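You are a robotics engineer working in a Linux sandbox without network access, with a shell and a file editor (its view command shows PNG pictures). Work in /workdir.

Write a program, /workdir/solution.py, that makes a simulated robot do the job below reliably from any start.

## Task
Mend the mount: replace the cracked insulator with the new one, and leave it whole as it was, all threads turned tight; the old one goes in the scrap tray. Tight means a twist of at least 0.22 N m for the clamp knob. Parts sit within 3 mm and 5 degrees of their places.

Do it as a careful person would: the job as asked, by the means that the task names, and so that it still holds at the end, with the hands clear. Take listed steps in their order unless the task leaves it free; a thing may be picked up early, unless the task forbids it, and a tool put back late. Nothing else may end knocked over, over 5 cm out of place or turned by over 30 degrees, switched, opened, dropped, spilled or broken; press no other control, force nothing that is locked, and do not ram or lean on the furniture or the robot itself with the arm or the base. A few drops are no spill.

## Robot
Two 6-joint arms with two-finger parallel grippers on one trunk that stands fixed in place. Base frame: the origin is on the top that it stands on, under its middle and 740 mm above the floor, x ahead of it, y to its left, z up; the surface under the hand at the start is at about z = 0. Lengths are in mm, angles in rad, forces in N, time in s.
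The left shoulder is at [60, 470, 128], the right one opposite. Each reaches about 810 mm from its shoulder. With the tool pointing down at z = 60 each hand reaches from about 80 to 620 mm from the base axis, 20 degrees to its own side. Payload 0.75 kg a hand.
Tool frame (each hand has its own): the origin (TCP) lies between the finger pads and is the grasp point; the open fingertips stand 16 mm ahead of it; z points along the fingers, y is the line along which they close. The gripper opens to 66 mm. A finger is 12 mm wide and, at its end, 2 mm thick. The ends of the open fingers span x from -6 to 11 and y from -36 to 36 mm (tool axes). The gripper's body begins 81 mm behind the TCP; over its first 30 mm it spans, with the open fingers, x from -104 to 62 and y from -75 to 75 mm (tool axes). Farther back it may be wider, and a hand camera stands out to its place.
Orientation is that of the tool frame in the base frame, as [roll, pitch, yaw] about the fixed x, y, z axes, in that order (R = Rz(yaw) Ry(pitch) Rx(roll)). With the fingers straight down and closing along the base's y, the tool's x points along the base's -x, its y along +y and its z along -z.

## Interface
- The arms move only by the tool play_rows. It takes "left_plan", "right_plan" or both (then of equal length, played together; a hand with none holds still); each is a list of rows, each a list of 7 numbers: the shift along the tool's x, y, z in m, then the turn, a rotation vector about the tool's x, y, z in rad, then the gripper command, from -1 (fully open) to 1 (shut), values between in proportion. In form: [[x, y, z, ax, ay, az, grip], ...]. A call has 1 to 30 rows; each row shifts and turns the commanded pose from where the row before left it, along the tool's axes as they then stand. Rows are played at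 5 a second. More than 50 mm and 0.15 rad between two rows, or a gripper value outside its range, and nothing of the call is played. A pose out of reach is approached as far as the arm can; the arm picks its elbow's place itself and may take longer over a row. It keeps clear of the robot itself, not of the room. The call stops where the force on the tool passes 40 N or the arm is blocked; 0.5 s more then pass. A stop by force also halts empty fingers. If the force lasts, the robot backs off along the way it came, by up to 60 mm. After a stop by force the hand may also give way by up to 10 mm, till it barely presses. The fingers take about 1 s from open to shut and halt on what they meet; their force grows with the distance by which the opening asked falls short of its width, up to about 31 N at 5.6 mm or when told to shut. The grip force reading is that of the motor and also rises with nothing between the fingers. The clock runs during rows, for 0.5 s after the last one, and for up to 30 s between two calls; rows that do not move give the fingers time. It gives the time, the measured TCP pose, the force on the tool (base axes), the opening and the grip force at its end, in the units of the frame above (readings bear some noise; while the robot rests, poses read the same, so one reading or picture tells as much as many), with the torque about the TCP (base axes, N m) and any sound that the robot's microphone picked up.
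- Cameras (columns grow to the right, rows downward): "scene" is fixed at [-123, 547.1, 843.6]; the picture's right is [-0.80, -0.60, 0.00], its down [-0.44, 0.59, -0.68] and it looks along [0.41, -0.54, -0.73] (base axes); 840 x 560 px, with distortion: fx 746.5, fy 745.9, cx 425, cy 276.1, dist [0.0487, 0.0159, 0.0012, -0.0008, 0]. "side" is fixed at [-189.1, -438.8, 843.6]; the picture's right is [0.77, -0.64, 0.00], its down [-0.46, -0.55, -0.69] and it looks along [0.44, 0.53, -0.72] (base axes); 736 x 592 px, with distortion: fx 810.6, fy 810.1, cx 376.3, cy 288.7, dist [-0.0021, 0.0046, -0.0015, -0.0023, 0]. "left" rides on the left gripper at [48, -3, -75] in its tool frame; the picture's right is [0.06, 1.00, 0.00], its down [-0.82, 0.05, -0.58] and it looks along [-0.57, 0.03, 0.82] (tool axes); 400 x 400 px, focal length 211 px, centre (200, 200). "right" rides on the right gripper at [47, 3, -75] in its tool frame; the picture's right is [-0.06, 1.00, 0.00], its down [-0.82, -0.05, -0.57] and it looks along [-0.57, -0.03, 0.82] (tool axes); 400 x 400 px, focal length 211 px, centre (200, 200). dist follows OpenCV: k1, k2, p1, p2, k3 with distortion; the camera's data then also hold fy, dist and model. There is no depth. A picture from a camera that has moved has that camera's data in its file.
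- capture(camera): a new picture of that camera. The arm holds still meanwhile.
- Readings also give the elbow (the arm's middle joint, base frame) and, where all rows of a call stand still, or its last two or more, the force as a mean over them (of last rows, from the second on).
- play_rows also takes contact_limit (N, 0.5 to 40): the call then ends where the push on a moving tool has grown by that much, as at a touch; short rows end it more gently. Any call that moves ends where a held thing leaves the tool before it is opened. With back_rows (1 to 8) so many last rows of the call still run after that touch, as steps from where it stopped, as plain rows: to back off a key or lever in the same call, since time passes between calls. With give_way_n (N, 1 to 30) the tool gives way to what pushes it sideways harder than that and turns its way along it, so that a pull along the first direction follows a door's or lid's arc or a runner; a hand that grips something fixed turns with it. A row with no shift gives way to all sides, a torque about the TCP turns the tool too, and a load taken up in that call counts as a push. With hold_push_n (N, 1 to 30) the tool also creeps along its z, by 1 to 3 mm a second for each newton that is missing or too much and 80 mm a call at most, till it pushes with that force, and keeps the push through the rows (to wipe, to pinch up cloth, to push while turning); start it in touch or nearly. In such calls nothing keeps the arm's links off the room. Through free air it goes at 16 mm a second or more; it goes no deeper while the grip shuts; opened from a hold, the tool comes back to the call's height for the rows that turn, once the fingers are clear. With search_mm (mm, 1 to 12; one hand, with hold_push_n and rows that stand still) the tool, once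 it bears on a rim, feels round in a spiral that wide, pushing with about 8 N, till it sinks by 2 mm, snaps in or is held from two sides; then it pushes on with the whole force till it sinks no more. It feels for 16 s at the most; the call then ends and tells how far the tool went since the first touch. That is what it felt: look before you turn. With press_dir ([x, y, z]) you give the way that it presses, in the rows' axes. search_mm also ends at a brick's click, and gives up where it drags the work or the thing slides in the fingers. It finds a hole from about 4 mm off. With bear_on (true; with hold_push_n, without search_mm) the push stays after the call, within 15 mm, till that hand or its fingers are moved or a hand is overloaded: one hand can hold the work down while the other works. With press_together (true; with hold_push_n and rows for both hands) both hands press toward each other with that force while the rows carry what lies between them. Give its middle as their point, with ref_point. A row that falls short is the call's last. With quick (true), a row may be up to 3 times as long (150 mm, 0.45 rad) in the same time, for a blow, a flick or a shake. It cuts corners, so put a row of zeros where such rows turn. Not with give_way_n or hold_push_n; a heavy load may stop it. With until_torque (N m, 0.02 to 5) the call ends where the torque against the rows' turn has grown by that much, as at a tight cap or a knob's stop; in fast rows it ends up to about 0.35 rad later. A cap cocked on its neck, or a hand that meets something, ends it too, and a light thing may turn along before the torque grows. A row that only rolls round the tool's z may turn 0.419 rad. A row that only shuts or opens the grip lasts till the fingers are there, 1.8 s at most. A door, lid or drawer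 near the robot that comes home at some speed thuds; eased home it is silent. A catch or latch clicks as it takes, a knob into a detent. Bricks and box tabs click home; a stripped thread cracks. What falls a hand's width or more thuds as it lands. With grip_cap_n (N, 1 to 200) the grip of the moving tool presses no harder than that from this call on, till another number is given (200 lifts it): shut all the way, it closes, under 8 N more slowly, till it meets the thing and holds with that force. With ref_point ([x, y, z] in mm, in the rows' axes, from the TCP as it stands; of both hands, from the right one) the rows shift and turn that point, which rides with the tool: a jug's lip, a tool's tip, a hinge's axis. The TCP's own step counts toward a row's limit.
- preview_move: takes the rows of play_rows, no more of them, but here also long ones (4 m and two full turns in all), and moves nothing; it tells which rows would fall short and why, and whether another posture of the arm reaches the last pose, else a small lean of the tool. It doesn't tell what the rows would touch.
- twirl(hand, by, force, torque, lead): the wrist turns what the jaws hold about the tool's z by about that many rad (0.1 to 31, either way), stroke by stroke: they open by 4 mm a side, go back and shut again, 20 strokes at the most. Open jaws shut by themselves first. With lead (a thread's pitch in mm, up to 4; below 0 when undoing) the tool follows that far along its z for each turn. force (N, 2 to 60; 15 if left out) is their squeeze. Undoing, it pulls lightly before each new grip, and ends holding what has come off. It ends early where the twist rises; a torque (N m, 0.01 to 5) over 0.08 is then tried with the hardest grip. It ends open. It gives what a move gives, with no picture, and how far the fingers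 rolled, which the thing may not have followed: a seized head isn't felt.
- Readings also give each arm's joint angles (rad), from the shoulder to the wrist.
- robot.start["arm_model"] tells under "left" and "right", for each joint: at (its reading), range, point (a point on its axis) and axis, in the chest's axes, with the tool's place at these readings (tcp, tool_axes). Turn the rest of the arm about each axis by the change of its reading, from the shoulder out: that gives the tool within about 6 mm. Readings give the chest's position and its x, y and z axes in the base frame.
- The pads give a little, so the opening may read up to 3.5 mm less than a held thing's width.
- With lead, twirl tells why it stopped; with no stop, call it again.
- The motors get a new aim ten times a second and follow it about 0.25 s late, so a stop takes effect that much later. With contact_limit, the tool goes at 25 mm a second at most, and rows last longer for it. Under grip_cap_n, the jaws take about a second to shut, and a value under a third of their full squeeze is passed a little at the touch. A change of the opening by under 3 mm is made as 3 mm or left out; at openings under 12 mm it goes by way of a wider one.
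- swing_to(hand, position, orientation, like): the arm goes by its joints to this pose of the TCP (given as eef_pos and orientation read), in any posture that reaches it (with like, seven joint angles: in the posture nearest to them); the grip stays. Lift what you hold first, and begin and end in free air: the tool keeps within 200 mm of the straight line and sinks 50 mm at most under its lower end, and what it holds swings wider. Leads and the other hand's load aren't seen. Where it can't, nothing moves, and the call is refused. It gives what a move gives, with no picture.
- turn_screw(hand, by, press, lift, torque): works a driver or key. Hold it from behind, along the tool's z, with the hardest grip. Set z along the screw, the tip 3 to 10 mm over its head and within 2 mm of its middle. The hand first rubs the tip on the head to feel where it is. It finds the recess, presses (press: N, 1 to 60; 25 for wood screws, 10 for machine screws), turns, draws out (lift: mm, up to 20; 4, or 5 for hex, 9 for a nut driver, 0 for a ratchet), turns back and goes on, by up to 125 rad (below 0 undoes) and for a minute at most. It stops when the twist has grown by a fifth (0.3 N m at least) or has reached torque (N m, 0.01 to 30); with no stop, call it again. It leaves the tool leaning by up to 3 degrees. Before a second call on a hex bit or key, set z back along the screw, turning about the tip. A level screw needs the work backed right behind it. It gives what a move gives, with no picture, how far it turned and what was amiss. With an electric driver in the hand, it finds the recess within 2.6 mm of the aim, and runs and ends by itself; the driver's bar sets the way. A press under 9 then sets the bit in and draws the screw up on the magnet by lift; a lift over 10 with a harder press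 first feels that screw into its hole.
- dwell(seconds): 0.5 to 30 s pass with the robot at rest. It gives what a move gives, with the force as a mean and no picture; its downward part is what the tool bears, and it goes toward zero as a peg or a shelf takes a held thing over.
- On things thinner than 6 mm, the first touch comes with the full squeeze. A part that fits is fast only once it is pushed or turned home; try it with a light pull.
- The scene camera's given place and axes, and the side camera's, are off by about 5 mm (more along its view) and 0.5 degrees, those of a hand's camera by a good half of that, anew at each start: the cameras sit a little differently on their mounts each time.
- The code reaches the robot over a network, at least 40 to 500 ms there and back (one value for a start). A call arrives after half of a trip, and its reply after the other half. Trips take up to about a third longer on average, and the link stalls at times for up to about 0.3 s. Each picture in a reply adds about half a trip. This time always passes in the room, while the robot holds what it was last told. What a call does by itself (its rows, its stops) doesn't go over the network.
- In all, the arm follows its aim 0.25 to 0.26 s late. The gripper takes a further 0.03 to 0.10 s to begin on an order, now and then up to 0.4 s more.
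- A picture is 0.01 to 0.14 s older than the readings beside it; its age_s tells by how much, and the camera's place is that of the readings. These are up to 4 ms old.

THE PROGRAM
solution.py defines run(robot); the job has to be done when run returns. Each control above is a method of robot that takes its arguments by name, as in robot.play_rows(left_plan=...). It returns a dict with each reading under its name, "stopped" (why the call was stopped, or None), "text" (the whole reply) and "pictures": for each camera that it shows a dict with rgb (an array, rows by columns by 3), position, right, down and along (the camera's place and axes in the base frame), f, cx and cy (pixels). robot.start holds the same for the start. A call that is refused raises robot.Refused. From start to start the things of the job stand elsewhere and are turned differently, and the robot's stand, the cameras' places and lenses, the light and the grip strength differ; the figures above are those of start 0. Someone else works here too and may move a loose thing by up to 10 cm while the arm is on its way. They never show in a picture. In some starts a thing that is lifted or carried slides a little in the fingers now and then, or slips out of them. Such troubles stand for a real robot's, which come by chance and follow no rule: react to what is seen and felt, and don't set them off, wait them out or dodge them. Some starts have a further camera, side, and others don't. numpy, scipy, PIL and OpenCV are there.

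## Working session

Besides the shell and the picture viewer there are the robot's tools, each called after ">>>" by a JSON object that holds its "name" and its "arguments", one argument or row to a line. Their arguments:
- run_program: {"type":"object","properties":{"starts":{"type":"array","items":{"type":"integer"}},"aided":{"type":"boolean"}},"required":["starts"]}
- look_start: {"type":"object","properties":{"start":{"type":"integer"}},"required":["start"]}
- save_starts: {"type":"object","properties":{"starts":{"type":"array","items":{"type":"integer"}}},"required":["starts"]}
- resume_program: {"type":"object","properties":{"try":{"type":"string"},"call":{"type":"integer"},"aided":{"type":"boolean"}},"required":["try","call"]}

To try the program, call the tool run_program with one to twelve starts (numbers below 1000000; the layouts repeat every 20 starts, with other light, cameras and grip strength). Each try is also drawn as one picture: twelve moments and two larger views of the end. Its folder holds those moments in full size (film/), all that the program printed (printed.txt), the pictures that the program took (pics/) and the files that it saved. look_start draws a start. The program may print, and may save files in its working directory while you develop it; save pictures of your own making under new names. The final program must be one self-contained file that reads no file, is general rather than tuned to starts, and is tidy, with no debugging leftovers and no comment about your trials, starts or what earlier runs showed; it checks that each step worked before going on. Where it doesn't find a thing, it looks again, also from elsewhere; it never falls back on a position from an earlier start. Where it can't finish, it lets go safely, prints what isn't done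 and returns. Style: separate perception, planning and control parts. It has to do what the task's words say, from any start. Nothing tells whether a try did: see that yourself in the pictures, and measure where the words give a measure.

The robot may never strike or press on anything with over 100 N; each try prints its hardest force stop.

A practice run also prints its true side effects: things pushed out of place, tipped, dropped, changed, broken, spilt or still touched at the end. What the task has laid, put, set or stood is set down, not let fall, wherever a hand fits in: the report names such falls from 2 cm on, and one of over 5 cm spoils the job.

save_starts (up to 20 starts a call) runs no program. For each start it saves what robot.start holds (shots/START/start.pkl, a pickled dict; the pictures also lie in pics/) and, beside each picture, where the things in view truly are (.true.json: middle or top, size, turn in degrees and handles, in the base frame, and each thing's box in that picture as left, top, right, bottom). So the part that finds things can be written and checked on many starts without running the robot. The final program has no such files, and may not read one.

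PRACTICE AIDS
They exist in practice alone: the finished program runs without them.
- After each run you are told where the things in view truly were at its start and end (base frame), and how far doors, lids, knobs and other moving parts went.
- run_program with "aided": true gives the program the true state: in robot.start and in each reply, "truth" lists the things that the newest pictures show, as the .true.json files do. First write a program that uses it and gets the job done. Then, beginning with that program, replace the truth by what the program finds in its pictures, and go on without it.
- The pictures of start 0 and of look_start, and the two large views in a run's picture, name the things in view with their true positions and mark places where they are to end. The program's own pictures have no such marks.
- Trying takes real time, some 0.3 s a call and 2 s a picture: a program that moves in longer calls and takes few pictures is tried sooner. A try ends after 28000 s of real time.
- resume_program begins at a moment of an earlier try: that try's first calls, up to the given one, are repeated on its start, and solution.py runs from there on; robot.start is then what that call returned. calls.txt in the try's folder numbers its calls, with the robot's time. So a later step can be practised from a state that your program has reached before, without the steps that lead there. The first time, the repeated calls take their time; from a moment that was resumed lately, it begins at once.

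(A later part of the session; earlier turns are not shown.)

```bash
cd /workdir; cat src/2_perception.py
```

```text
# =============================================================================
# Perception
# =============================================================================

EDGE_NOISE = 0.8      # px; allows for errors that the points of one edge have in common
GLARE = 0.012         # the brightness, in the terms of TINTS, from which a colour is washed out
EDGE_SPACING = 3.5    # px between the points that are measured
WIDE, NEAR, CLOSE = (12, 9, 6, 4, 2.5, 2), (7, 4.5, 3, 2), (4, 2.5, 2)   # px searched, pass by pass

Edges = namedtuple("Edges", "points pixels normals expected")
Fit = namedtuple("Fit", "pose twist information support count")
Sighting = namedtuple("Sighting", "pose score")


def nearest(image, pixels):
    column = np.clip(np.round(pixels[..., 0]), 0, image.shape[1] - 1).astype(int)
    row = np.clip(np.round(pixels[..., 1]), 0, image.shape[0] - 1).astype(int)
    return image[row, column]


def sample(image, pixels):
    pixels = pixels.astype(np.float32)
    return cv2.remap(image, pixels[..., 0], pixels[..., 1], cv2.INTER_LINEAR, borderMode=cv2.BORDER_REPLICATE)


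class View:
    """A picture with its camera. Its pose starts as the one that was reported."""

    def __init__(self, picture):
        self.colour = cv2.GaussianBlur(picture["rgb"].astype(np.float32), (0, 0), 0.6)
        self.focal = np.array([picture["f"], picture.get("fy", picture["f"])])
        self.centre = np.array([picture["cx"], picture["cy"]]) - 0.5
        self.distortion = picture.get("dist")
        self.pose = frame(squared_up([picture["right"], picture["down"], picture["along"]]), picture["position"])
        self.open = np.zeros(self.colour.shape[:2], np.uint8)
        self.open[3:-3, 3:-3] = 1
        self.tint = self._tints()
        self.shows_mount = self.shows_load = False

    def _tints(self):
        """The picture in the terms of TINTS, with the camera's colour cast taken out."""
        pixels = self.colour[::4, ::4].reshape(-1, 3)
        grey = pixels[(pixels.min(1) > 0.65 * pixels.max(1)) & (pixels.sum(1) > np.median(pixels.sum(1)))]
        white = np.median(grey, axis=0) if len(grey) > 50 else np.full(3, 150.0)
        red, green, blue = np.moveaxis(self.colour * (160 / white), -1, 0)
        total = red + green + blue + 30
        return np.dstack([(red - green) / total, (green - blue) / total, 0.2 * np.log(total / 510)]).astype(np.float32)

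    @property
    def eye(self):
        return self.pose[:3, 3]

    def project(self, points, pose=None):
        local = carry(inverse(self.pose if pose is None else pose), points)
        depth = np.maximum(local[..., 2], 1e-3)
        x, y = np.clip(local[..., 0] / depth, -4, 4), np.clip(local[..., 1] / depth, -4, 4)
        if self.distortion is not None:
            k1, k2, p1, p2, k3 = self.distortion
            r2 = np.minimum(x * x + y * y, 1.5)
            gain = 1 + k1 * r2 + k2 * r2 ** 2 + k3 * r2 ** 3
            x, y = (x * gain + 2 * p1 * x * y + p2 * (r2 + 2 * x * x),
                    y * gain + 2 * p2 * x * y + p1 * (r2 + 2 * y * y))
        return np.stack([x, y], -1) * self.focal + self.centre

    def shows(self, pixels):
        """Whether these pixels lie in the picture and clear of the fingers."""
        return nearest(self.open, pixels) > 0

    def hide_fingers(self, camera_on_hand, width):
        rows, columns = self.open.shape
        fingers = np.zeros_like(self.open)
        for side, border in ((-1, -50), (1, columns + 50)):
            back, *tip, root = self.project(finger_outline(side, width), camera_on_hand)
            bottom = tip[-1] + (root - tip[-1]) * (rows - tip[-1][1]) / (root[1] - tip[-1][1]) - (side * 25, 0)
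            corners = [(border, back[1] - 12), back, *tip, root, bottom, (border, rows)]
            cv2.fillPoly(fingers, [np.round(corners).astype(np.int32)], 1)
        self.open[cv2.dilate(fingers, np.ones((7, 7), np.uint8)) > 0] = 0

    def sharpen(self, pixels, normals):
        """Move edge points to where the colour is half way between its two sides."""
        steps = np.arange(-2.5, 2.51, 0.25)
        colours = sample(self.colour, pixels[:, None] + steps[:, None] * normals[:, None])
        after = colours[:, -2:].mean(1, keepdims=True)
        contrast = colours[:, :2].mean(1, keepdims=True) - after
        share = ((colours - after) * contrast).sum(-1) / ((contrast ** 2).sum(-1) + 1)
        share = np.clip(share, -0.1, 1.1)
        return pixels + ((share[:, 1:] + share[:, :-1]).sum(1) / 8 - 2.5)[:, None] * normals


def predict_edges(view, thing, others):
    """Points on the thing's edges that the view should show, with normals and the changes of tint across them."""
    local_eye = carry(inverse(thing.pose), view.eye)
    step = EDGE_SPACING * np.linalg.norm(thing.middle() - view.eye) / view.focal[0]
    lines = [edge for solid in thing.shape.solids if solid.crisp for edge in solid.edges(local_eye, step)]
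    points, tangents = (np.vstack(part) for part in zip(*lines))
    rays = carry(thing.pose, points) - view.eye
    distance = np.linalg.norm(rays, axis=1)
    across = unit(np.cross(rays, tangents @ thing.pose[:3, :3].T)) * (distance / view.focal[0])[:, None]
    probes = np.vstack([rays + offset * across for offset in (-2.5, -0.02, 0.02, 2.5)])
    depth, stuff, owner = (part.reshape(4, -1) for part in first_hit([thing, *others], view.eye, probes))
    in_front = (depth - 1) * distance
    pixels = view.project(view.eye + rays)
    normals = unit(view.project(view.eye + rays + across) - pixels)
    along = unit(view.project(view.eye + rays + 0.1 * tangents @ thing.pose[:3, :3].T) - pixels)
    normals = unit(normals - along * (normals * along).sum(1, keepdims=True))
    shown = ((stuff[1] != stuff[2]) & (stuff[0] == stuff[1]) & (stuff[2] == stuff[3])
             & (in_front[1:3] > -3).all(0) & ((owner == 0) | (in_front > -8)).all(0) & view.shows(pixels))
    changes = np.array([table[stuff[2]] - table[stuff[1]] for table in (TINT_TABLE, GLARE_TABLE)])
    changes *= (stuff[1:3] != GLAZE).all(0)[:, None]
    return points[shown], pixels[shown], normals[shown], changes[:, shown]


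def edge_strength(difference, changes):
    """How much a difference of tints looks like one of the expected changes. If none is expected, any will do."""
    plain, glaring = ((difference * unit(change)).sum(-1) for change in changes)
    faint = np.linalg.norm(changes[0], axis=-1) < 0.05
    return np.where(faint, np.linalg.norm(difference * (0.5, 0.5, 2), axis=-1), np.maximum(plain, glaring))


def measure_edges(view, thing, others, reach):
    """Look for each predicted edge point within reach pixels across its edge."""
    points, pixels, normals, changes = predict_edges(view, thing, others)
    if not len(points):
        return Edges(points, pixels, normals, 0)
    steps = np.arange(-reach - 1, reach + 1.01, 0.5)
    probes = pixels[:, None] + steps[:, None] * normals[:, None]
    tints = sample(view.tint, probes)
    strength = edge_strength(tints[:, 4:] - tints[:, :-4], changes[:, :, None]) * view.shows(probes[:, 2:-2])
    best = (strength * (1 - 0.4 * (steps[2:-2] / reach) ** 2)).argmax(1)
    every = np.arange(len(points))
    found = strength[every, best] > np.maximum(0.018, 0.12 * np.linalg.norm(changes, axis=2).min(0))
    pixels = view.sharpen(probes[every, best + 2], normals)
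    return Edges(points[found], pixels[found], normals[found], len(points))


def fit_pose(views, thing, covariance, others=(), riders=(), reaches=NEAR, start=None):
    """Lay a thing's edges onto the pictures.

    The covariance tells how far the thing may be from its believed pose, in its own axes.
    Others and riders only hide edges or lie behind them; riders move with the thing.
    """
    prior = np.linalg.inv(covariance)
    twist = np.zeros(6) if start is None else to_twist(inverse(thing.pose) @ start)
    nudges = np.diag([1e-2] * 3 + [1e-4] * 3)
    slop = max(thing.shape.roughness * view.focal[0] / np.linalg.norm(thing.middle() - view.eye) for view in views)
    for reach in np.add(reaches, slop):
        pose = thing.pose @ from_twist(twist)
        around = [*others, *(rider.at(pose @ inverse(thing.pose) @ rider.pose) for rider in riders)]
        found = [measure_edges(view, thing.at(pose), around, reach) for view in views]
        if sum(len(edges.points) for edges in found) < 6:
            return Fit(thing.pose, np.zeros(6), np.zeros((6, 6)), 0.0, 0)

        def misses(trial):
            moved = thing.pose @ from_twist(trial)
            return np.hstack([((view.project(carry(moved, edges.points)) - edges.pixels) * edges.normals).sum(1)
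                              for view, edges in zip(views, found)])

        for _ in range(4):
            miss = misses(twist)
            slopes = np.array([(misses(twist + nudge) - miss) / nudge.sum() for nudge in nudges]).T
            weights = 1 / (1 + (miss / (0.3 * reach)) ** 2) / max(EDGE_NOISE, 0.3 * reach) ** 2
            information = slopes.T @ (slopes * weights[:, None])
            twist = twist - np.linalg.solve(information + prior, slopes.T @ (weights * miss) + prior @ twist)
    count = int((abs(misses(twist)) < 1.5 + slop).sum())
    return Fit(thing.pose @ from_twist(twist), twist, information, count / sum(edges.expected for edges in found), count)


def find_camera_on_hand(view, reported, width):
    """Where the camera truly sits in the tool frame, from the outline of the open fingers.

    Gives the pose and its covariance, or None if the fingers do not stand out from what lies behind them.
    """
    points, tangents, insides = [], [], []
    for side in (-1, 1):
        back, outer, near, far, root = finger_outline(side, width)
        for start, end, first, last in ((outer, back, 0.1, 0.8), (near, far, 0.2, 0.8), (far, root, 0.08, 0.9)):
            points.append(start + np.linspace(first, last, 10)[:, None] * (end - start))
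            tangents.append(np.tile(unit(end - start), (10, 1)))
            insides.append(np.tile((3, side * (width / 2 + 2), 0), (10, 1)))
    points, tangents, insides = np.vstack(points), np.vstack(tangents), np.vstack(insides)
    pixels = view.project(points, reported)
    normals = unit(view.project(points + tangents, reported) - pixels)[:, ::-1] * (1, -1)
    normals *= np.sign(((pixels - view.project(insides, reported)) * normals).sum(1))[:, None]
    brightness = view.tint[..., 2].copy()
    shifts = np.mgrid[-22:23, -22:23].reshape(2, -1).T
    for finger in (slice(0, 30), slice(30, 60)):
        tried = pixels[finger] + shifts[:, None]
        rise = sample(brightness, tried + 2 * normals[finger]) - sample(brightness, tried - 2 * normals[finger])
        pixels[finger] += shifts[np.minimum(rise, 0.15).sum(1).argmax()]
    steps = np.arange(-6, 6.01, 0.5)
    profile = sample(brightness, pixels[:, None] + steps[:, None] * normals[:, None])
    pixels = view.sharpen(pixels + steps[2:-2][(profile[:, 4:] - profile[:, :-4]).argmax(1), None] * normals, normals)
    leeway = np.array([2.0, 2.0, 4.0, 0.005, 0.005, 0.005])

    def misses(scaled):
        found = view.project(points, reported @ from_twist(scaled * leeway))
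        return np.r_[((found - pixels) * normals).sum(1) / EDGE_NOISE, scaled]

    result = least_squares(misses, np.zeros(6), loss="soft_l1")
    if (abs(result.fun[:60]) < 1).reshape(6, 10).mean(1).min() < 0.6:
        return None
    covariance = np.linalg.inv(result.jac.T @ result.jac) * np.outer(leeway, leeway)
    return reported @ from_twist(result.x * leeway), covariance


def resembles(tints, stuff):
    """Whether each tint could be that of the stuff, in any light."""
    expected = TINT_TABLE[stuff]
    full, chroma = np.linalg.norm(expected[..., :2], axis=-1), np.linalg.norm(tints[..., :2], axis=-1)
    along = (tints[..., :2] * unit(expected[..., :2])).sum(-1)
    washed_out = (along > 0.035) & (tints[..., 2] > GLARE)
    coloured = ((along > 0.3 * full) & (along > 0.85 * chroma)) | ((stuff == COPPER) & washed_out)
    dark = expected[..., 2] < -0.1
    grey = np.where(dark, (chroma < 0.15) & (tints[..., 2] < -0.1), (chroma < 0.1) & (tints[..., 2] > -0.15))
    return np.where(full > 0.15, coloured, grey)


def count_colour(views, thing, others):
    """How many points of a thing have its colour, and how many are seen. Those that glare are left out."""
    grid = np.mgrid[-0.4:0.41:0.1, -0.4:0.41:0.1, 0.2:0.81:0.3].reshape(3, -1).T
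    points, counts = carry(thing.pose, grid * thing.shape.size), np.zeros(2)
    for view in views:
        _, stuff, owner = first_hit([thing, *others], view.eye, points - view.eye)
        pixels = view.project(points)
        tints = nearest(view.tint, pixels)
        alike = resembles(tints, np.where(stuff == GLAZE, thing.shape.solids[0].stuff, stuff))
        glaring = (stuff == GLAZE) | ((stuff == COPPER) & (tints[:, 2] > GLARE))
        seen = (owner == 0) & (alike | ~glaring) & view.shows(pixels)
        counts += (alike & seen).sum(), seen.sum()
    return counts


def search(view, thing, others, centre, radius, yaws, count=4):
    """The poses near a level place at which a thing's edges best match the picture, best first.

    The thing's pose tells how it rests and how high, with its middle over the origin.
    """
    spacing = max(2.0, 2.5 * np.linalg.norm(np.r_[centre, 0] - view.eye) / view.focal[0])
    offsets = sheet((-radius, radius), (-radius, radius), 0, spacing)
    places = np.r_[centre, 0] + offsets[np.linalg.norm(offsets, axis=1) <= radius]
    middles = places + thing.middle()
    pixels = view.project(middles)
    coloured = resembles(view.tint, thing.shape.solids[0].stuff) & (view.open > 0)
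    gaps = nearest(cv2.distanceTransform((~coloured).astype(np.uint8), cv2.DIST_L2, 3), pixels)
    half_width = 0.5 * thing.shape.size[0] * view.focal[0] / np.linalg.norm(middles - view.eye, axis=1)
    taken = [np.linalg.norm(middles - other.middle(), axis=1) < 25 for other in others if other.shape.is_round]
    places = places[view.shows(pixels) & (gaps < half_width) & ~np.any(taken, axis=0)]
    if not len(places):
        return []
    tint = cv2.GaussianBlur(view.tint, (0, 0), 1.0)
    patches = np.unique(np.round((places[:, :2] - centre) / 50), axis=0, return_inverse=True)[1].ravel()
    found = []
    for yaw in yaws:
        turned = turn(0, 0, yaw) @ thing.pose
        for patch in range(patches.max() + 1):
            here = places[patches == patch]
            trial = thing.at(shift(*here[np.linalg.norm(here - here.mean(0), axis=1).argmin()]) @ turned)
            points, _, normals, changes = predict_edges(view, trial, others)
            if len(points) < 12:
                continue
            some = np.linspace(0, len(points) - 1, min(len(points), 60)).astype(int)
            pixels = view.project(carry(turned, points[some]) + here[:, None])
            difference = sample(tint, pixels + 2 * normals[some]) - sample(tint, pixels - 2 * normals[some])
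            full = np.maximum(0.04, 0.5 * np.linalg.norm(changes[0, some], axis=1))
            scores = (np.clip(edge_strength(difference, changes[:, some]) / full, -0.5, 1) * view.shows(pixels)).sum(1)
            found.append((scores.max() / (len(some) + 8), shift(*here[scores.argmax()]) @ turned))
    poses = []
    for _, pose in sorted(found, key=lambda entry: -entry[0]):
        if len(poses) < count and all(apart(pose, other) > 15 for other in poses):
            poses.append(pose)
    return poses


def judge(views, thing, fit, others):
    """From 0 to 1, how surely the pictures show the thing at its fitted pose."""
    alike, seen = count_colour(views, thing.at(fit.pose), others)
    return fit.support * min(1, fit.count / 25) * min(1, 2 * (alike + 1) / (seen + 1))


def triangulate(first, second):
    """Points of the room that two pictures of a hand camera both show as corners."""
    greys = [view.colour.mean(2) for view in (first, second)]
    inner = cv2.erode(first.open, np.ones((11, 11), np.uint8))
    corners = cv2.goodFeaturesToTrack(greys[0], 500, 0.01, 6, mask=inner)
    if corners is None:
        return np.zeros((0, 3))
    patch = np.mgrid[-5:6, -5:6].reshape(2, -1).T
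    depths = 1 / np.linspace(1 / 900, 1 / 120, 200)
    points = []
    for pixels in corners + patch:
        rays = np.c_[(pixels - first.centre) / first.focal, np.ones(len(patch))]
        tried = carry(first.pose, depths[:, None, None] * rays)
        seen = second.project(tried)
        own, other = sample(greys[0], pixels[None]), sample(greys[1], seen)
        likeness = unit(other - other.mean(1, keepdims=True)) @ unit(own - own.mean())[0] * second.shows(seen).all(1)
        best = likeness.argmax()
        rivals = likeness[abs(np.arange(len(depths)) - best) > 8]
        if likeness[best] > max(0.85, rivals.max() + 0.1) and 0 < best < len(depths) - 1:
            points.append(tried[best].mean(0))
    points = np.reshape(points, (-1, 3))
    return points[(np.linalg.norm(points[:, None] - points, axis=-1) < 45).sum(1) >= 4]


def flattened(points):
    """The points, with those that lie about one upright or slanting sheet put right onto it."""
    terms, near = np.c_[points[:, 1:], np.ones(len(points))], np.ones(len(points), bool)
    for reach in (150, 60, 25, 12, 8):
        if near.sum() < 20:
            return points
        miss = points[:, 0] - terms @ np.linalg.lstsq(terms[near], points[near, 0], rcond=None)[0]
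        near = abs(miss) < reach
    return points - np.outer(miss * (abs(miss) < 25), (1, 0, 0))


class HandEye:
    """Where a hand and its camera truly are for given joint readings.

    A Kalman filter learns the errors from pictures of the mount, which is fixed. They are: the arm's stand,
    the zeros of its joints, a sag that changes as it moves, and the camera's seat on the hand.
    """

    STAND, ZEROS, SAG, CAMERA = (slice(start, start + 6) for start in (0, 6, 12, 18))
    SAG_SPREAD = spread([1.2] * 3, [0.005] * 3)
    PICTURE_SPREAD = spread([0.15] * 3, [0.0015] * 3)

    def __init__(self, chain, reported_camera):
        self.chain, self.reported_camera = chain, reported_camera
        self.errors = np.zeros(24)
        self.covariance = spread([8, 8, 1.5, 0.003, 0.003, 0.015], [0.012, 0.012, 0.017, 0.035, 0.035, 0.07],
                                 np.zeros(6), [2, 2, 4], [0.005] * 3)
        self.covariance[self.SAG, self.SAG] = self.SAG_SPREAD
        self.knows_fingers = self.knows_mount = False

    def _stand(self, errors):
        return shift(*self.chain.shoulder) @ from_twist(errors[self.STAND]) @ shift(*-self.chain.shoulder)

    def tool(self, joints, errors=None):
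        errors = self.errors if errors is None else errors
        return nudged(self._stand(errors) @ self.chain.forward(joints + errors[self.ZEROS])[0], errors[self.SAG])

    def camera_on_hand(self, errors=None):
        return self.reported_camera @ from_twist((self.errors if errors is None else errors)[self.CAMERA])

    def camera(self, joints, errors=None):
        return self.tool(joints, errors) @ self.camera_on_hand(errors)

    def joints_for(self, goal):
        unsagged = nudged(goal, -self.errors[self.SAG])
        return self.chain.solve(inverse(self._stand(self.errors)) @ unsagged) - self.errors[self.ZEROS]

    def moved(self, distance):
        kept = np.exp(-distance / 800)
        self.errors[self.SAG] *= kept
        self.covariance[self.SAG] *= kept
        self.covariance[:, self.SAG] *= kept
        self.covariance[self.SAG, self.SAG] += (1 - kept ** 2) * self.SAG_SPREAD

    def learn_fingers(self, view, width):
        found = find_camera_on_hand(view, self.reported_camera, width)
        if found:
            slopes = np.eye(24)[self.CAMERA]
            gain = self.covariance @ slopes.T @ np.linalg.inv(slopes @ self.covariance @ slopes.T + found[1])
            self.errors += gain @ (to_twist(inverse(self.reported_camera) @ found[0]) - slopes @ self.errors)
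            self.covariance -= gain @ slopes @ self.covariance
            self.knows_fingers = True

    def _slopes(self, joints, pose):
        """How each error would seem to move a thing at this pose, in the thing's axes."""
        believed = inverse(pose) @ self.camera(joints)
        return np.array([to_twist(believed @ inverse(self.camera(joints, self.errors + nudge)) @ pose) / 1e-4
                         for nudge in 1e-4 * np.eye(24)]).T

    def leeway(self, joints, pose):
        """The covariance of where a thing at this pose may seem to be."""
        slopes = self._slopes(joints, pose)
        return slopes @ self.covariance @ slopes.T + self.PICTURE_SPREAD

    def learn(self, joints, pose, fit):
        """Take in the fit of a fixed thing that was made with its leeway."""
        link, leeway = self.covariance @ self._slopes(joints, pose).T, self.leeway(joints, pose)
        self.errors += link @ np.linalg.solve(leeway, fit.twist)
        self.covariance -= link @ fit.information @ np.linalg.solve(np.eye(6) + leeway @ fit.information, link.T)
        self.covariance = (self.covariance + self.covariance.T) / 2
        self.knows_mount = True
```

```bash
cd /workdir; cat src/3_observer.py
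```

```text
SURE, CLEAR, CERTAIN = 0.55, 0.78, 0.85   # scores from which a thing is seen, seen well and seen beyond doubt
BENCH_MIDDLE, BENCH_RADIUS = np.array([180.0, 0.0]), 450.0
FLAT, PROPPED, ANYHOW = (0.7, 0.008), (2.0, 0.03), (12.0, 0.2)   # how unsure a thing's height and lean are


def likeliest(sightings):
    return max(sightings, key=lambda sighting: sighting.score)


def spins_freely(thing):
    return thing.shape.is_round and abs(thing.pose[2, 2]) > 0.96


def loose_spread(thing, level, height, lean):
    """How far a loose thing may be from its believed pose."""
    yaw = 0.001 if spins_freely(thing) else 2 * level / thing.shape.size[1]
    return in_own_axes(spread([level, level, height], [lean, lean, yaw]), thing.pose)


def all_yaws(thing):
    return [0.0] if spins_freely(thing) else np.arange(-12, 12) * np.pi / (12 if thing.shape.is_round else 24)


class Ground:
    """How high the fixtures stand on the bench, cell by cell: the robot's own parts and the tall things."""

    CELL, CORNER, LAST = 2.0, np.array([-200.0, -660.0]), np.array([479, 659])
    PLACES = CORNER + CELL * np.moveaxis(np.indices(LAST + 1), 0, -1)
    STEEPEST = 1.8   # a tall thing of unknown shape is taken to spread at this slope below its points
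    # As discs (x, radius, top): the robot's foot with its mast, which leans back, and the stand of an arm.
    TRUNK = [(0, 52, 60), (0, 42, 110)] + [(30 - 0.3 * z, 24, z) for z in range(130, 520, 25)]
    STAND = [(0, 108, 10), (0, 72, 90), (0, 50, 180), (-90, 62, 85), (-140, 62, 85), (-190, 62, 85)]

    def __init__(self, relief, shoulders):
        self.height = height = np.zeros(self.LAST + 1, np.float32)
        xs, ys = np.moveaxis(self.PLACES, -1, 0)
        for x, y, z in relief:
            np.maximum(height, z - self.STEEPEST * np.hypot(xs - x, ys - y), out=height)
        for (x, y, _), discs in [((0, 0, 0), self.TRUNK)] + [(place, self.STAND) for place in shoulders]:
            for ahead, radius, top in discs:
                np.maximum(height, top * (np.hypot(xs - x - ahead, ys - y) < radius), out=height)

    @classmethod
    def cells(cls, points):
        cells = np.clip(np.round((points[..., :2] - cls.CORNER) / cls.CELL).astype(int), 0, cls.LAST)
        return cells[..., 0], cells[..., 1]

    def depths(self, points):
        return self.height[self.cells(points)] - points[..., 2]


class Observer:
    """What is known of the bench, kept up to date from pictures. The mount's plate anchors all poses."""

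    def __init__(self, robot, shoulders):
        self.robot, self.shoulders = robot, shoulders
        self.plate = None
        self.things = []
        self.relief = np.zeros((0, 3))   # points on tall things of unknown shape
        self.ground = Ground(self.relief, shoulders)

    def without(self, *things):
        return [thing for thing in self.things if thing not in things and not thing.lost]

    def loose_parts(self):
        return [thing for thing in self.without() if thing.shape.grip_z and not thing.mounted]

    # ---- taking pictures

    def fixed_views(self):
        """New pictures of the fixed cameras, shifted to agree with the mount where they show it."""
        views = [View(self.robot.capture(camera=name)["pictures"][name])
                 for name in ("scene", "side") if name in self.robot.start["pictures"]]
        for view in views if self.plate else []:
            fit = fit_pose([view], self.plate, spread([9, 9, 0.5], [0.002, 0.002, 0.01]),
                           riders=self.without(self.plate), reaches=WIDE)
            if fit.support > 0.4:
                view.pose = self.plate.pose @ inverse(fit.pose) @ view.pose
        return views

    def look(self, arm):
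        """A picture of the hand's camera. It corrects where the hand is, and where its load is."""
        view = View(self.robot.capture(camera=arm.side)["pictures"][arm.side])
        eye = arm.hand_eye
        arm.joints = arm.chain.solve(view.pose @ inverse(eye.reported_camera))
        if not eye.knows_fingers and arm.load is None and arm.width > 60:
            eye.learn_fingers(view, arm.width)
        view.hide_fingers(eye.camera_on_hand(), arm.width)
        view.pose = eye.camera(arm.joints)
        view.shows_mount = self.plate is not None and self._take_bearings(arm, view)
        view.shows_load = arm.load is not None and self._measure_load(arm, view)
        return view

    def _take_bearings(self, arm, view):
        eye, plate = arm.hand_eye, self.plate
        held = [arm.load.at(arm.pose @ arm.grasp)] if arm.load else []
        riders = self.without(plate, arm.load)
        leeway = eye.leeway(arm.joints, plate.pose)
        doubt = np.sqrt(np.trace(leeway[:3, :3])) * view.focal[0] / np.linalg.norm(plate.middle() - view.eye)
        starts = [None]
        if doubt > 6 and not eye.knows_mount:
            yaws = yaw_of(plate.pose) + np.radians(np.arange(-9, 10, 3))
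            starts += search(view, plate.at(np.eye(4)), held, plate.pose[:2, 3], 60, yaws)
        fits = [fit_pose([view], plate, leeway, held, riders, WIDE if doubt > 2 else NEAR, start) for start in starts]
        fit = max(fits, key=lambda fit: fit.count * fit.support)
        if fit.support < 0.6 or fit.count < (25 if eye.knows_mount else 55):
            return False
        eye.learn(arm.joints, plate.pose, fit)
        view.pose = eye.camera(arm.joints)
        return True

    def _measure_load(self, arm, view):
        load, others = arm.load, self.without(arm.load)
        load.pose = arm.pose @ arm.grasp
        for slide, pitch, reaches, enough in ((1.0, 0.015, CLOSE, 0.8), (4.0, 0.06, WIDE, SURE), (8.0, 0.2, WIDE, 0.7)):
            leeway = in_own_axes(spread([slide, 0.7, slide], [0.012, pitch, 0.001 if load.shape.is_round else 0.02]),
                                 arm.grasp)
            fit = fit_pose([view], load, leeway, others, reaches=reaches)
            if fit.support > enough:
                arm.grasp, load.pose = inverse(arm.pose) @ fit.pose, fit.pose
                return True
        return False

    # ---- what gravity tells

    def gap_under(self, thing, pose):
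        """How far a thing at this pose would fall; below 0 if it would be sunk into something."""
        points = carry(pose, thing.shape.skin)
        gaps = np.sort(points[:, 2] - heights_at(self.without(thing), points))
        grazing = np.sum(gaps[:len(gaps) // 10] < -6)
        return min(gaps[grazing], points[:, 2].min())

    def rested(self, thing, pose):
        """The pose made square if it nearly is, and lowered onto what is just under it."""
        shape, lean = thing.shape, lean_of(pose)
        rest = min(shape.rests, key=lambda rest: abs(rest - lean))
        square = abs(rest - lean) < 0.2 and (shape.is_round or abs(abs(pose[2, 1]) - np.sin(rest)) < 0.045)
        if square or shape.is_round:
            level = square and rest in (UPRIGHT, UPSIDE_DOWN)
            yaw = yaw_of(pose) if level else np.arctan2(pose[0, 2], -pose[1, 2])
            turned = upright(*carry(pose, shape.middle), yaw) @ turn(rest if square else lean, 0, 0)
            pose = turned @ shift(*-shape.middle)
        gap = self.gap_under(thing, pose)
        return raised(pose, -gap) if abs(gap) < 5 else pose

    # ---- checking on things

    def confirm(self, view, thing, level=6.0):
        """Whether the picture shows a loose thing about where it is believed to be. If so, its pose is corrected."""
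        others, resting = self.without(thing), thing.at(self.rested(thing, thing.pose))
        square = abs(resting.pose[2, :3]).max() > 0.9999
        leeway = loose_spread(resting, level, *(FLAT if square else PROPPED))
        fit = fit_pose([view], resting, leeway, others, reaches=WIDE if level > 3 else NEAR)
        if judge([view], thing, fit, others) < SURE:
            return False
        thing.pose = fit.pose
        return True

    def turns_out_overturned(self, view, holder):
        """Whether a close picture shows the holder's lips on its other face. If so, its pose is corrected."""
        poses = holder.pose, holder.pose @ shift(0, 0, KNOB_SEAT - HOLDER_SEAT) @ turn(np.pi, 0, 0)
        trials = [holder.at(pose) for pose in poses]
        same, other = (fit_pose([view], trial, loose_spread(trial, 6.0, 6.0, 0.05), self.without(holder), reaches=WIDE)
                       for trial in trials)
        clearly = other.support > 0.7 and other.count * other.support > 1.15 * same.count * same.support
        if not clearly or self.gap_under(holder, other.pose) < -4:
            return False
        holder.pose = other.pose
        return True

    def on_studs(self, view, part):
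        """Whether the picture shows a part at its seat, and a knob at any height. If so, its pose is noted."""
        others = self.without(part)
        rise = (STUD_TOP - KNOB_SEAT) / 2 if part.shape is KNOB else 0.0
        leeway = spread([0.8, 0.8, 1 + rise], [0.008] * 3)
        fit = fit_pose([view], part.at(raised(part.seat, rise)), leeway, others)
        height = fit.pose[2, 3] - part.seat[2, 3]
        if judge([view], part, fit, others) < SURE or apart(fit.pose, part.seat) > 3 or abs(height - rise) > rise + 3:
            return False
        part.pose = raised(part.seat, np.clip(height, 0, 2 * rise))
        part.mounted, part.lost = True, False
        return True

    def looks_bare(self, view, thing, pose):
        """Whether the bench is bare where the thing is to rest, as far as the picture shows it."""
        level = upright(*pose[:2, 3], 0, yaw_of(pose))
        extent = carry(inverse(level) @ pose, thing.shape.skin)[:, :2]
        points = carry(level, sheet(*np.c_[extent.min(0) - 8, extent.max(0) + 8], 0, 7))
        pixels = view.project(points)
        seen = view.shows(pixels) & (first_hit(self.without(), view.eye, points - view.eye)[2] < 0)
        tints = nearest(view.tint, pixels)
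        strange = (np.linalg.norm(tints[:, :2], axis=1) > 0.12) | (tints[:, 2] < -0.17)
        return (strange & seen).sum() <= 3 + 0.1 * seen.sum()

    def tell_cracked(self, views, insulators):
        """The one of two insulators that is burnt black and not red, or None if the pictures leave a doubt."""
        red, seen = np.transpose([count_colour(views, old, self.without(old)) for old in insulators])
        shares = red / np.maximum(seen, 1)
        return insulators[shares.argmin()] if seen.min() >= 60 and np.ptp(shares) > 0.35 else None

    # ---- searching

    def _suggestions(self, view, thing, centre, radius, tumbled):
        """Poses near a level place that the picture hints at: on the bench, then at each level of the mount."""
        shape, others, places = thing.shape, self.without(thing), [(0, centre, radius)]
        if tumbled and np.linalg.norm(self.plate.middle()[:2] - centre) < radius + 120:
            near = (centre, radius) if radius < 120 else (self.plate.middle()[:2], 120)
            places += [(level, *near) for level in (PLATE_TOP, 40, HOLDER_SEAT, STUD_TOP)]
        # A long thing does not land on its end; it stands so only if it was put so. But it may land on a long edge.
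        lies = [turn(rest, 0, 0) for rest in (shape.rests if tumbled else [UPRIGHT])
                if shape.is_round or rest != ON_SIDE or abs(thing.pose[2, 1]) > 0.95]
        edges = [turn(0, side, 0) for side in shape.edge_rests if tumbled]
        for level, centre, radius in places:
            for turns in (lies, edges * (level <= PLATE_TOP)):
                trials = [thing.at(raised(shape.grounded(turned), level)) for turned in turns]
                yield [thing.at(pose) for trial in trials
                       for pose in search(view, trial, others, centre, radius, all_yaws(trial))]

    def _sighting(self, views, thing, trial, unsureness):
        """A suggested pose, fitted to the pictures.

        It scores less if it floats or lies within a fixture, and nothing if it is sunk or has borrowed the outline
        of a round part under it.
        """
        others, leeway = self.without(thing), loose_spread(trial, 6.0, *unsureness)
        fit = fit_pose(views[:1], trial, leeway, others, reaches=WIDE if unsureness is ANYHOW else NEAR)
        if len(views) > 1:
            fit = fit_pose(views, trial, leeway, others, reaches=WIDE, start=fit.pose)
        gap, middle = self.gap_under(thing, fit.pose), carry(fit.pose, thing.shape.middle)
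        under = [part for part in self.loose_parts() if np.linalg.norm((part.middle() - middle)[:2]) < 28]
        if gap < -12 or any(part is not thing and part.shape.is_round and thing.shape.is_round for part in under):
            return Sighting(fit.pose, 0.0)
        walled_in = np.mean(self.ground.depths(thing.at(fit.pose).skin()) > 10) ** 2
        doubt = np.clip(0.03 * (abs(gap) - 3), 0, 0.3) + 0.3 * walled_in + 0.05 * (unsureness is ANYHOW)
        return Sighting(fit.pose, judge(views, thing, fit, others) - doubt)

    def _recognise(self, views, thing, centre, radius, tumbled, shunned=()):
        """The likeliest pose of a loose thing near a level place. The first picture suggests poses, all judge them."""
        sightings = [Sighting(thing.pose, 0.0)]
        for trials in self._suggestions(views[0], thing, centre, radius, tumbled):
            sightings += [self._sighting(views, thing, trial, unsureness)
                          for trial in trials for unsureness in ([FLAT, ANYHOW] if tumbled else [FLAT])
                          if all(np.linalg.norm(trial.middle()[:2] - place) > 30 for place in shunned)]
            if likeliest(sightings).score > CERTAIN:
                break
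        return likeliest(sightings)

    def spot(self, views, thing, centre=BENCH_MIDDLE, radius=BENCH_RADIUS, tumbled=False, shunned=()):
        """Whether one of the pictures shows a thing within the radius. If so, its pose is noted."""
        return self.note(thing, likeliest(self._recognise([view], thing, centre, radius, tumbled, shunned)
                                          for view in views))

    def examine(self, views, thing):
        """How a thing lies near its pose, as pictures from several sides have it."""
        if not views:
            return Sighting(thing.pose, 0.0)
        return likeliest(self._recognise(order, thing, thing.middle()[:2], 50, True) for order in (views, views[::-1]))

    def note(self, thing, sighting, enough=SURE):
        if sighting.score < enough:
            return False
        pose = self.rested(thing, sighting.pose)
        if lean_of(pose) < 1 and pose[:3, 0] @ thing.pose[:3, 0] < 0:
            pose = pose @ turn(0, 0, np.pi)
        thing.pose, thing.lost, thing.mounted = pose, False, False
        if thing not in self.things:
            self.things.append(thing)
        return True

    def spot_mount(self, views, parts):
        """Look for the mount, which has these parts at these seats, and note it and them."""
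        plate, best = Thing("mount", PLATE), Sighting(None, 0.0)
        leeway = spread([6, 6, 0.3], [0.001, 0.001, 0.08])
        for view in views:
            for pose in search(view, plate, [], BENCH_MIDDLE, 300, all_yaws(plate)):
                riders = [part.at(pose @ seat) for part, seat in parts.items()]
                fit = fit_pose([view], plate.at(pose), leeway, riders=riders)
                riders = [part.at(fit.pose @ seat) for part, seat in parts.items()]
                best = likeliest([best, Sighting(fit.pose, judge([view], plate, fit, riders))])
            if best.score > 0.7:
                break
        if best.score < 0.45:
            return False
        plate.pose = upright(*best.pose[:2, 3], 0, yaw_of(best.pose))
        for part, seat in parts.items():
            part.pose = part.seat = plate.pose @ seat
            part.mounted = True
        self.plate, self.things = plate, [plate, *parts]
        return True

    def add_relief(self, first, second):
        points = triangulate(first, second)
        on_mount = (abs(carry(inverse(self.plate.pose), points)) < (65, 125, 135)).all(1)
        tall = points[(points[:, 2] > 65) & (points[:, 2] < 300) & ~on_mount]
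        self.relief = flattened(np.vstack([self.relief, tall]))
        self.ground = Ground(self.relief, self.shoulders)
```

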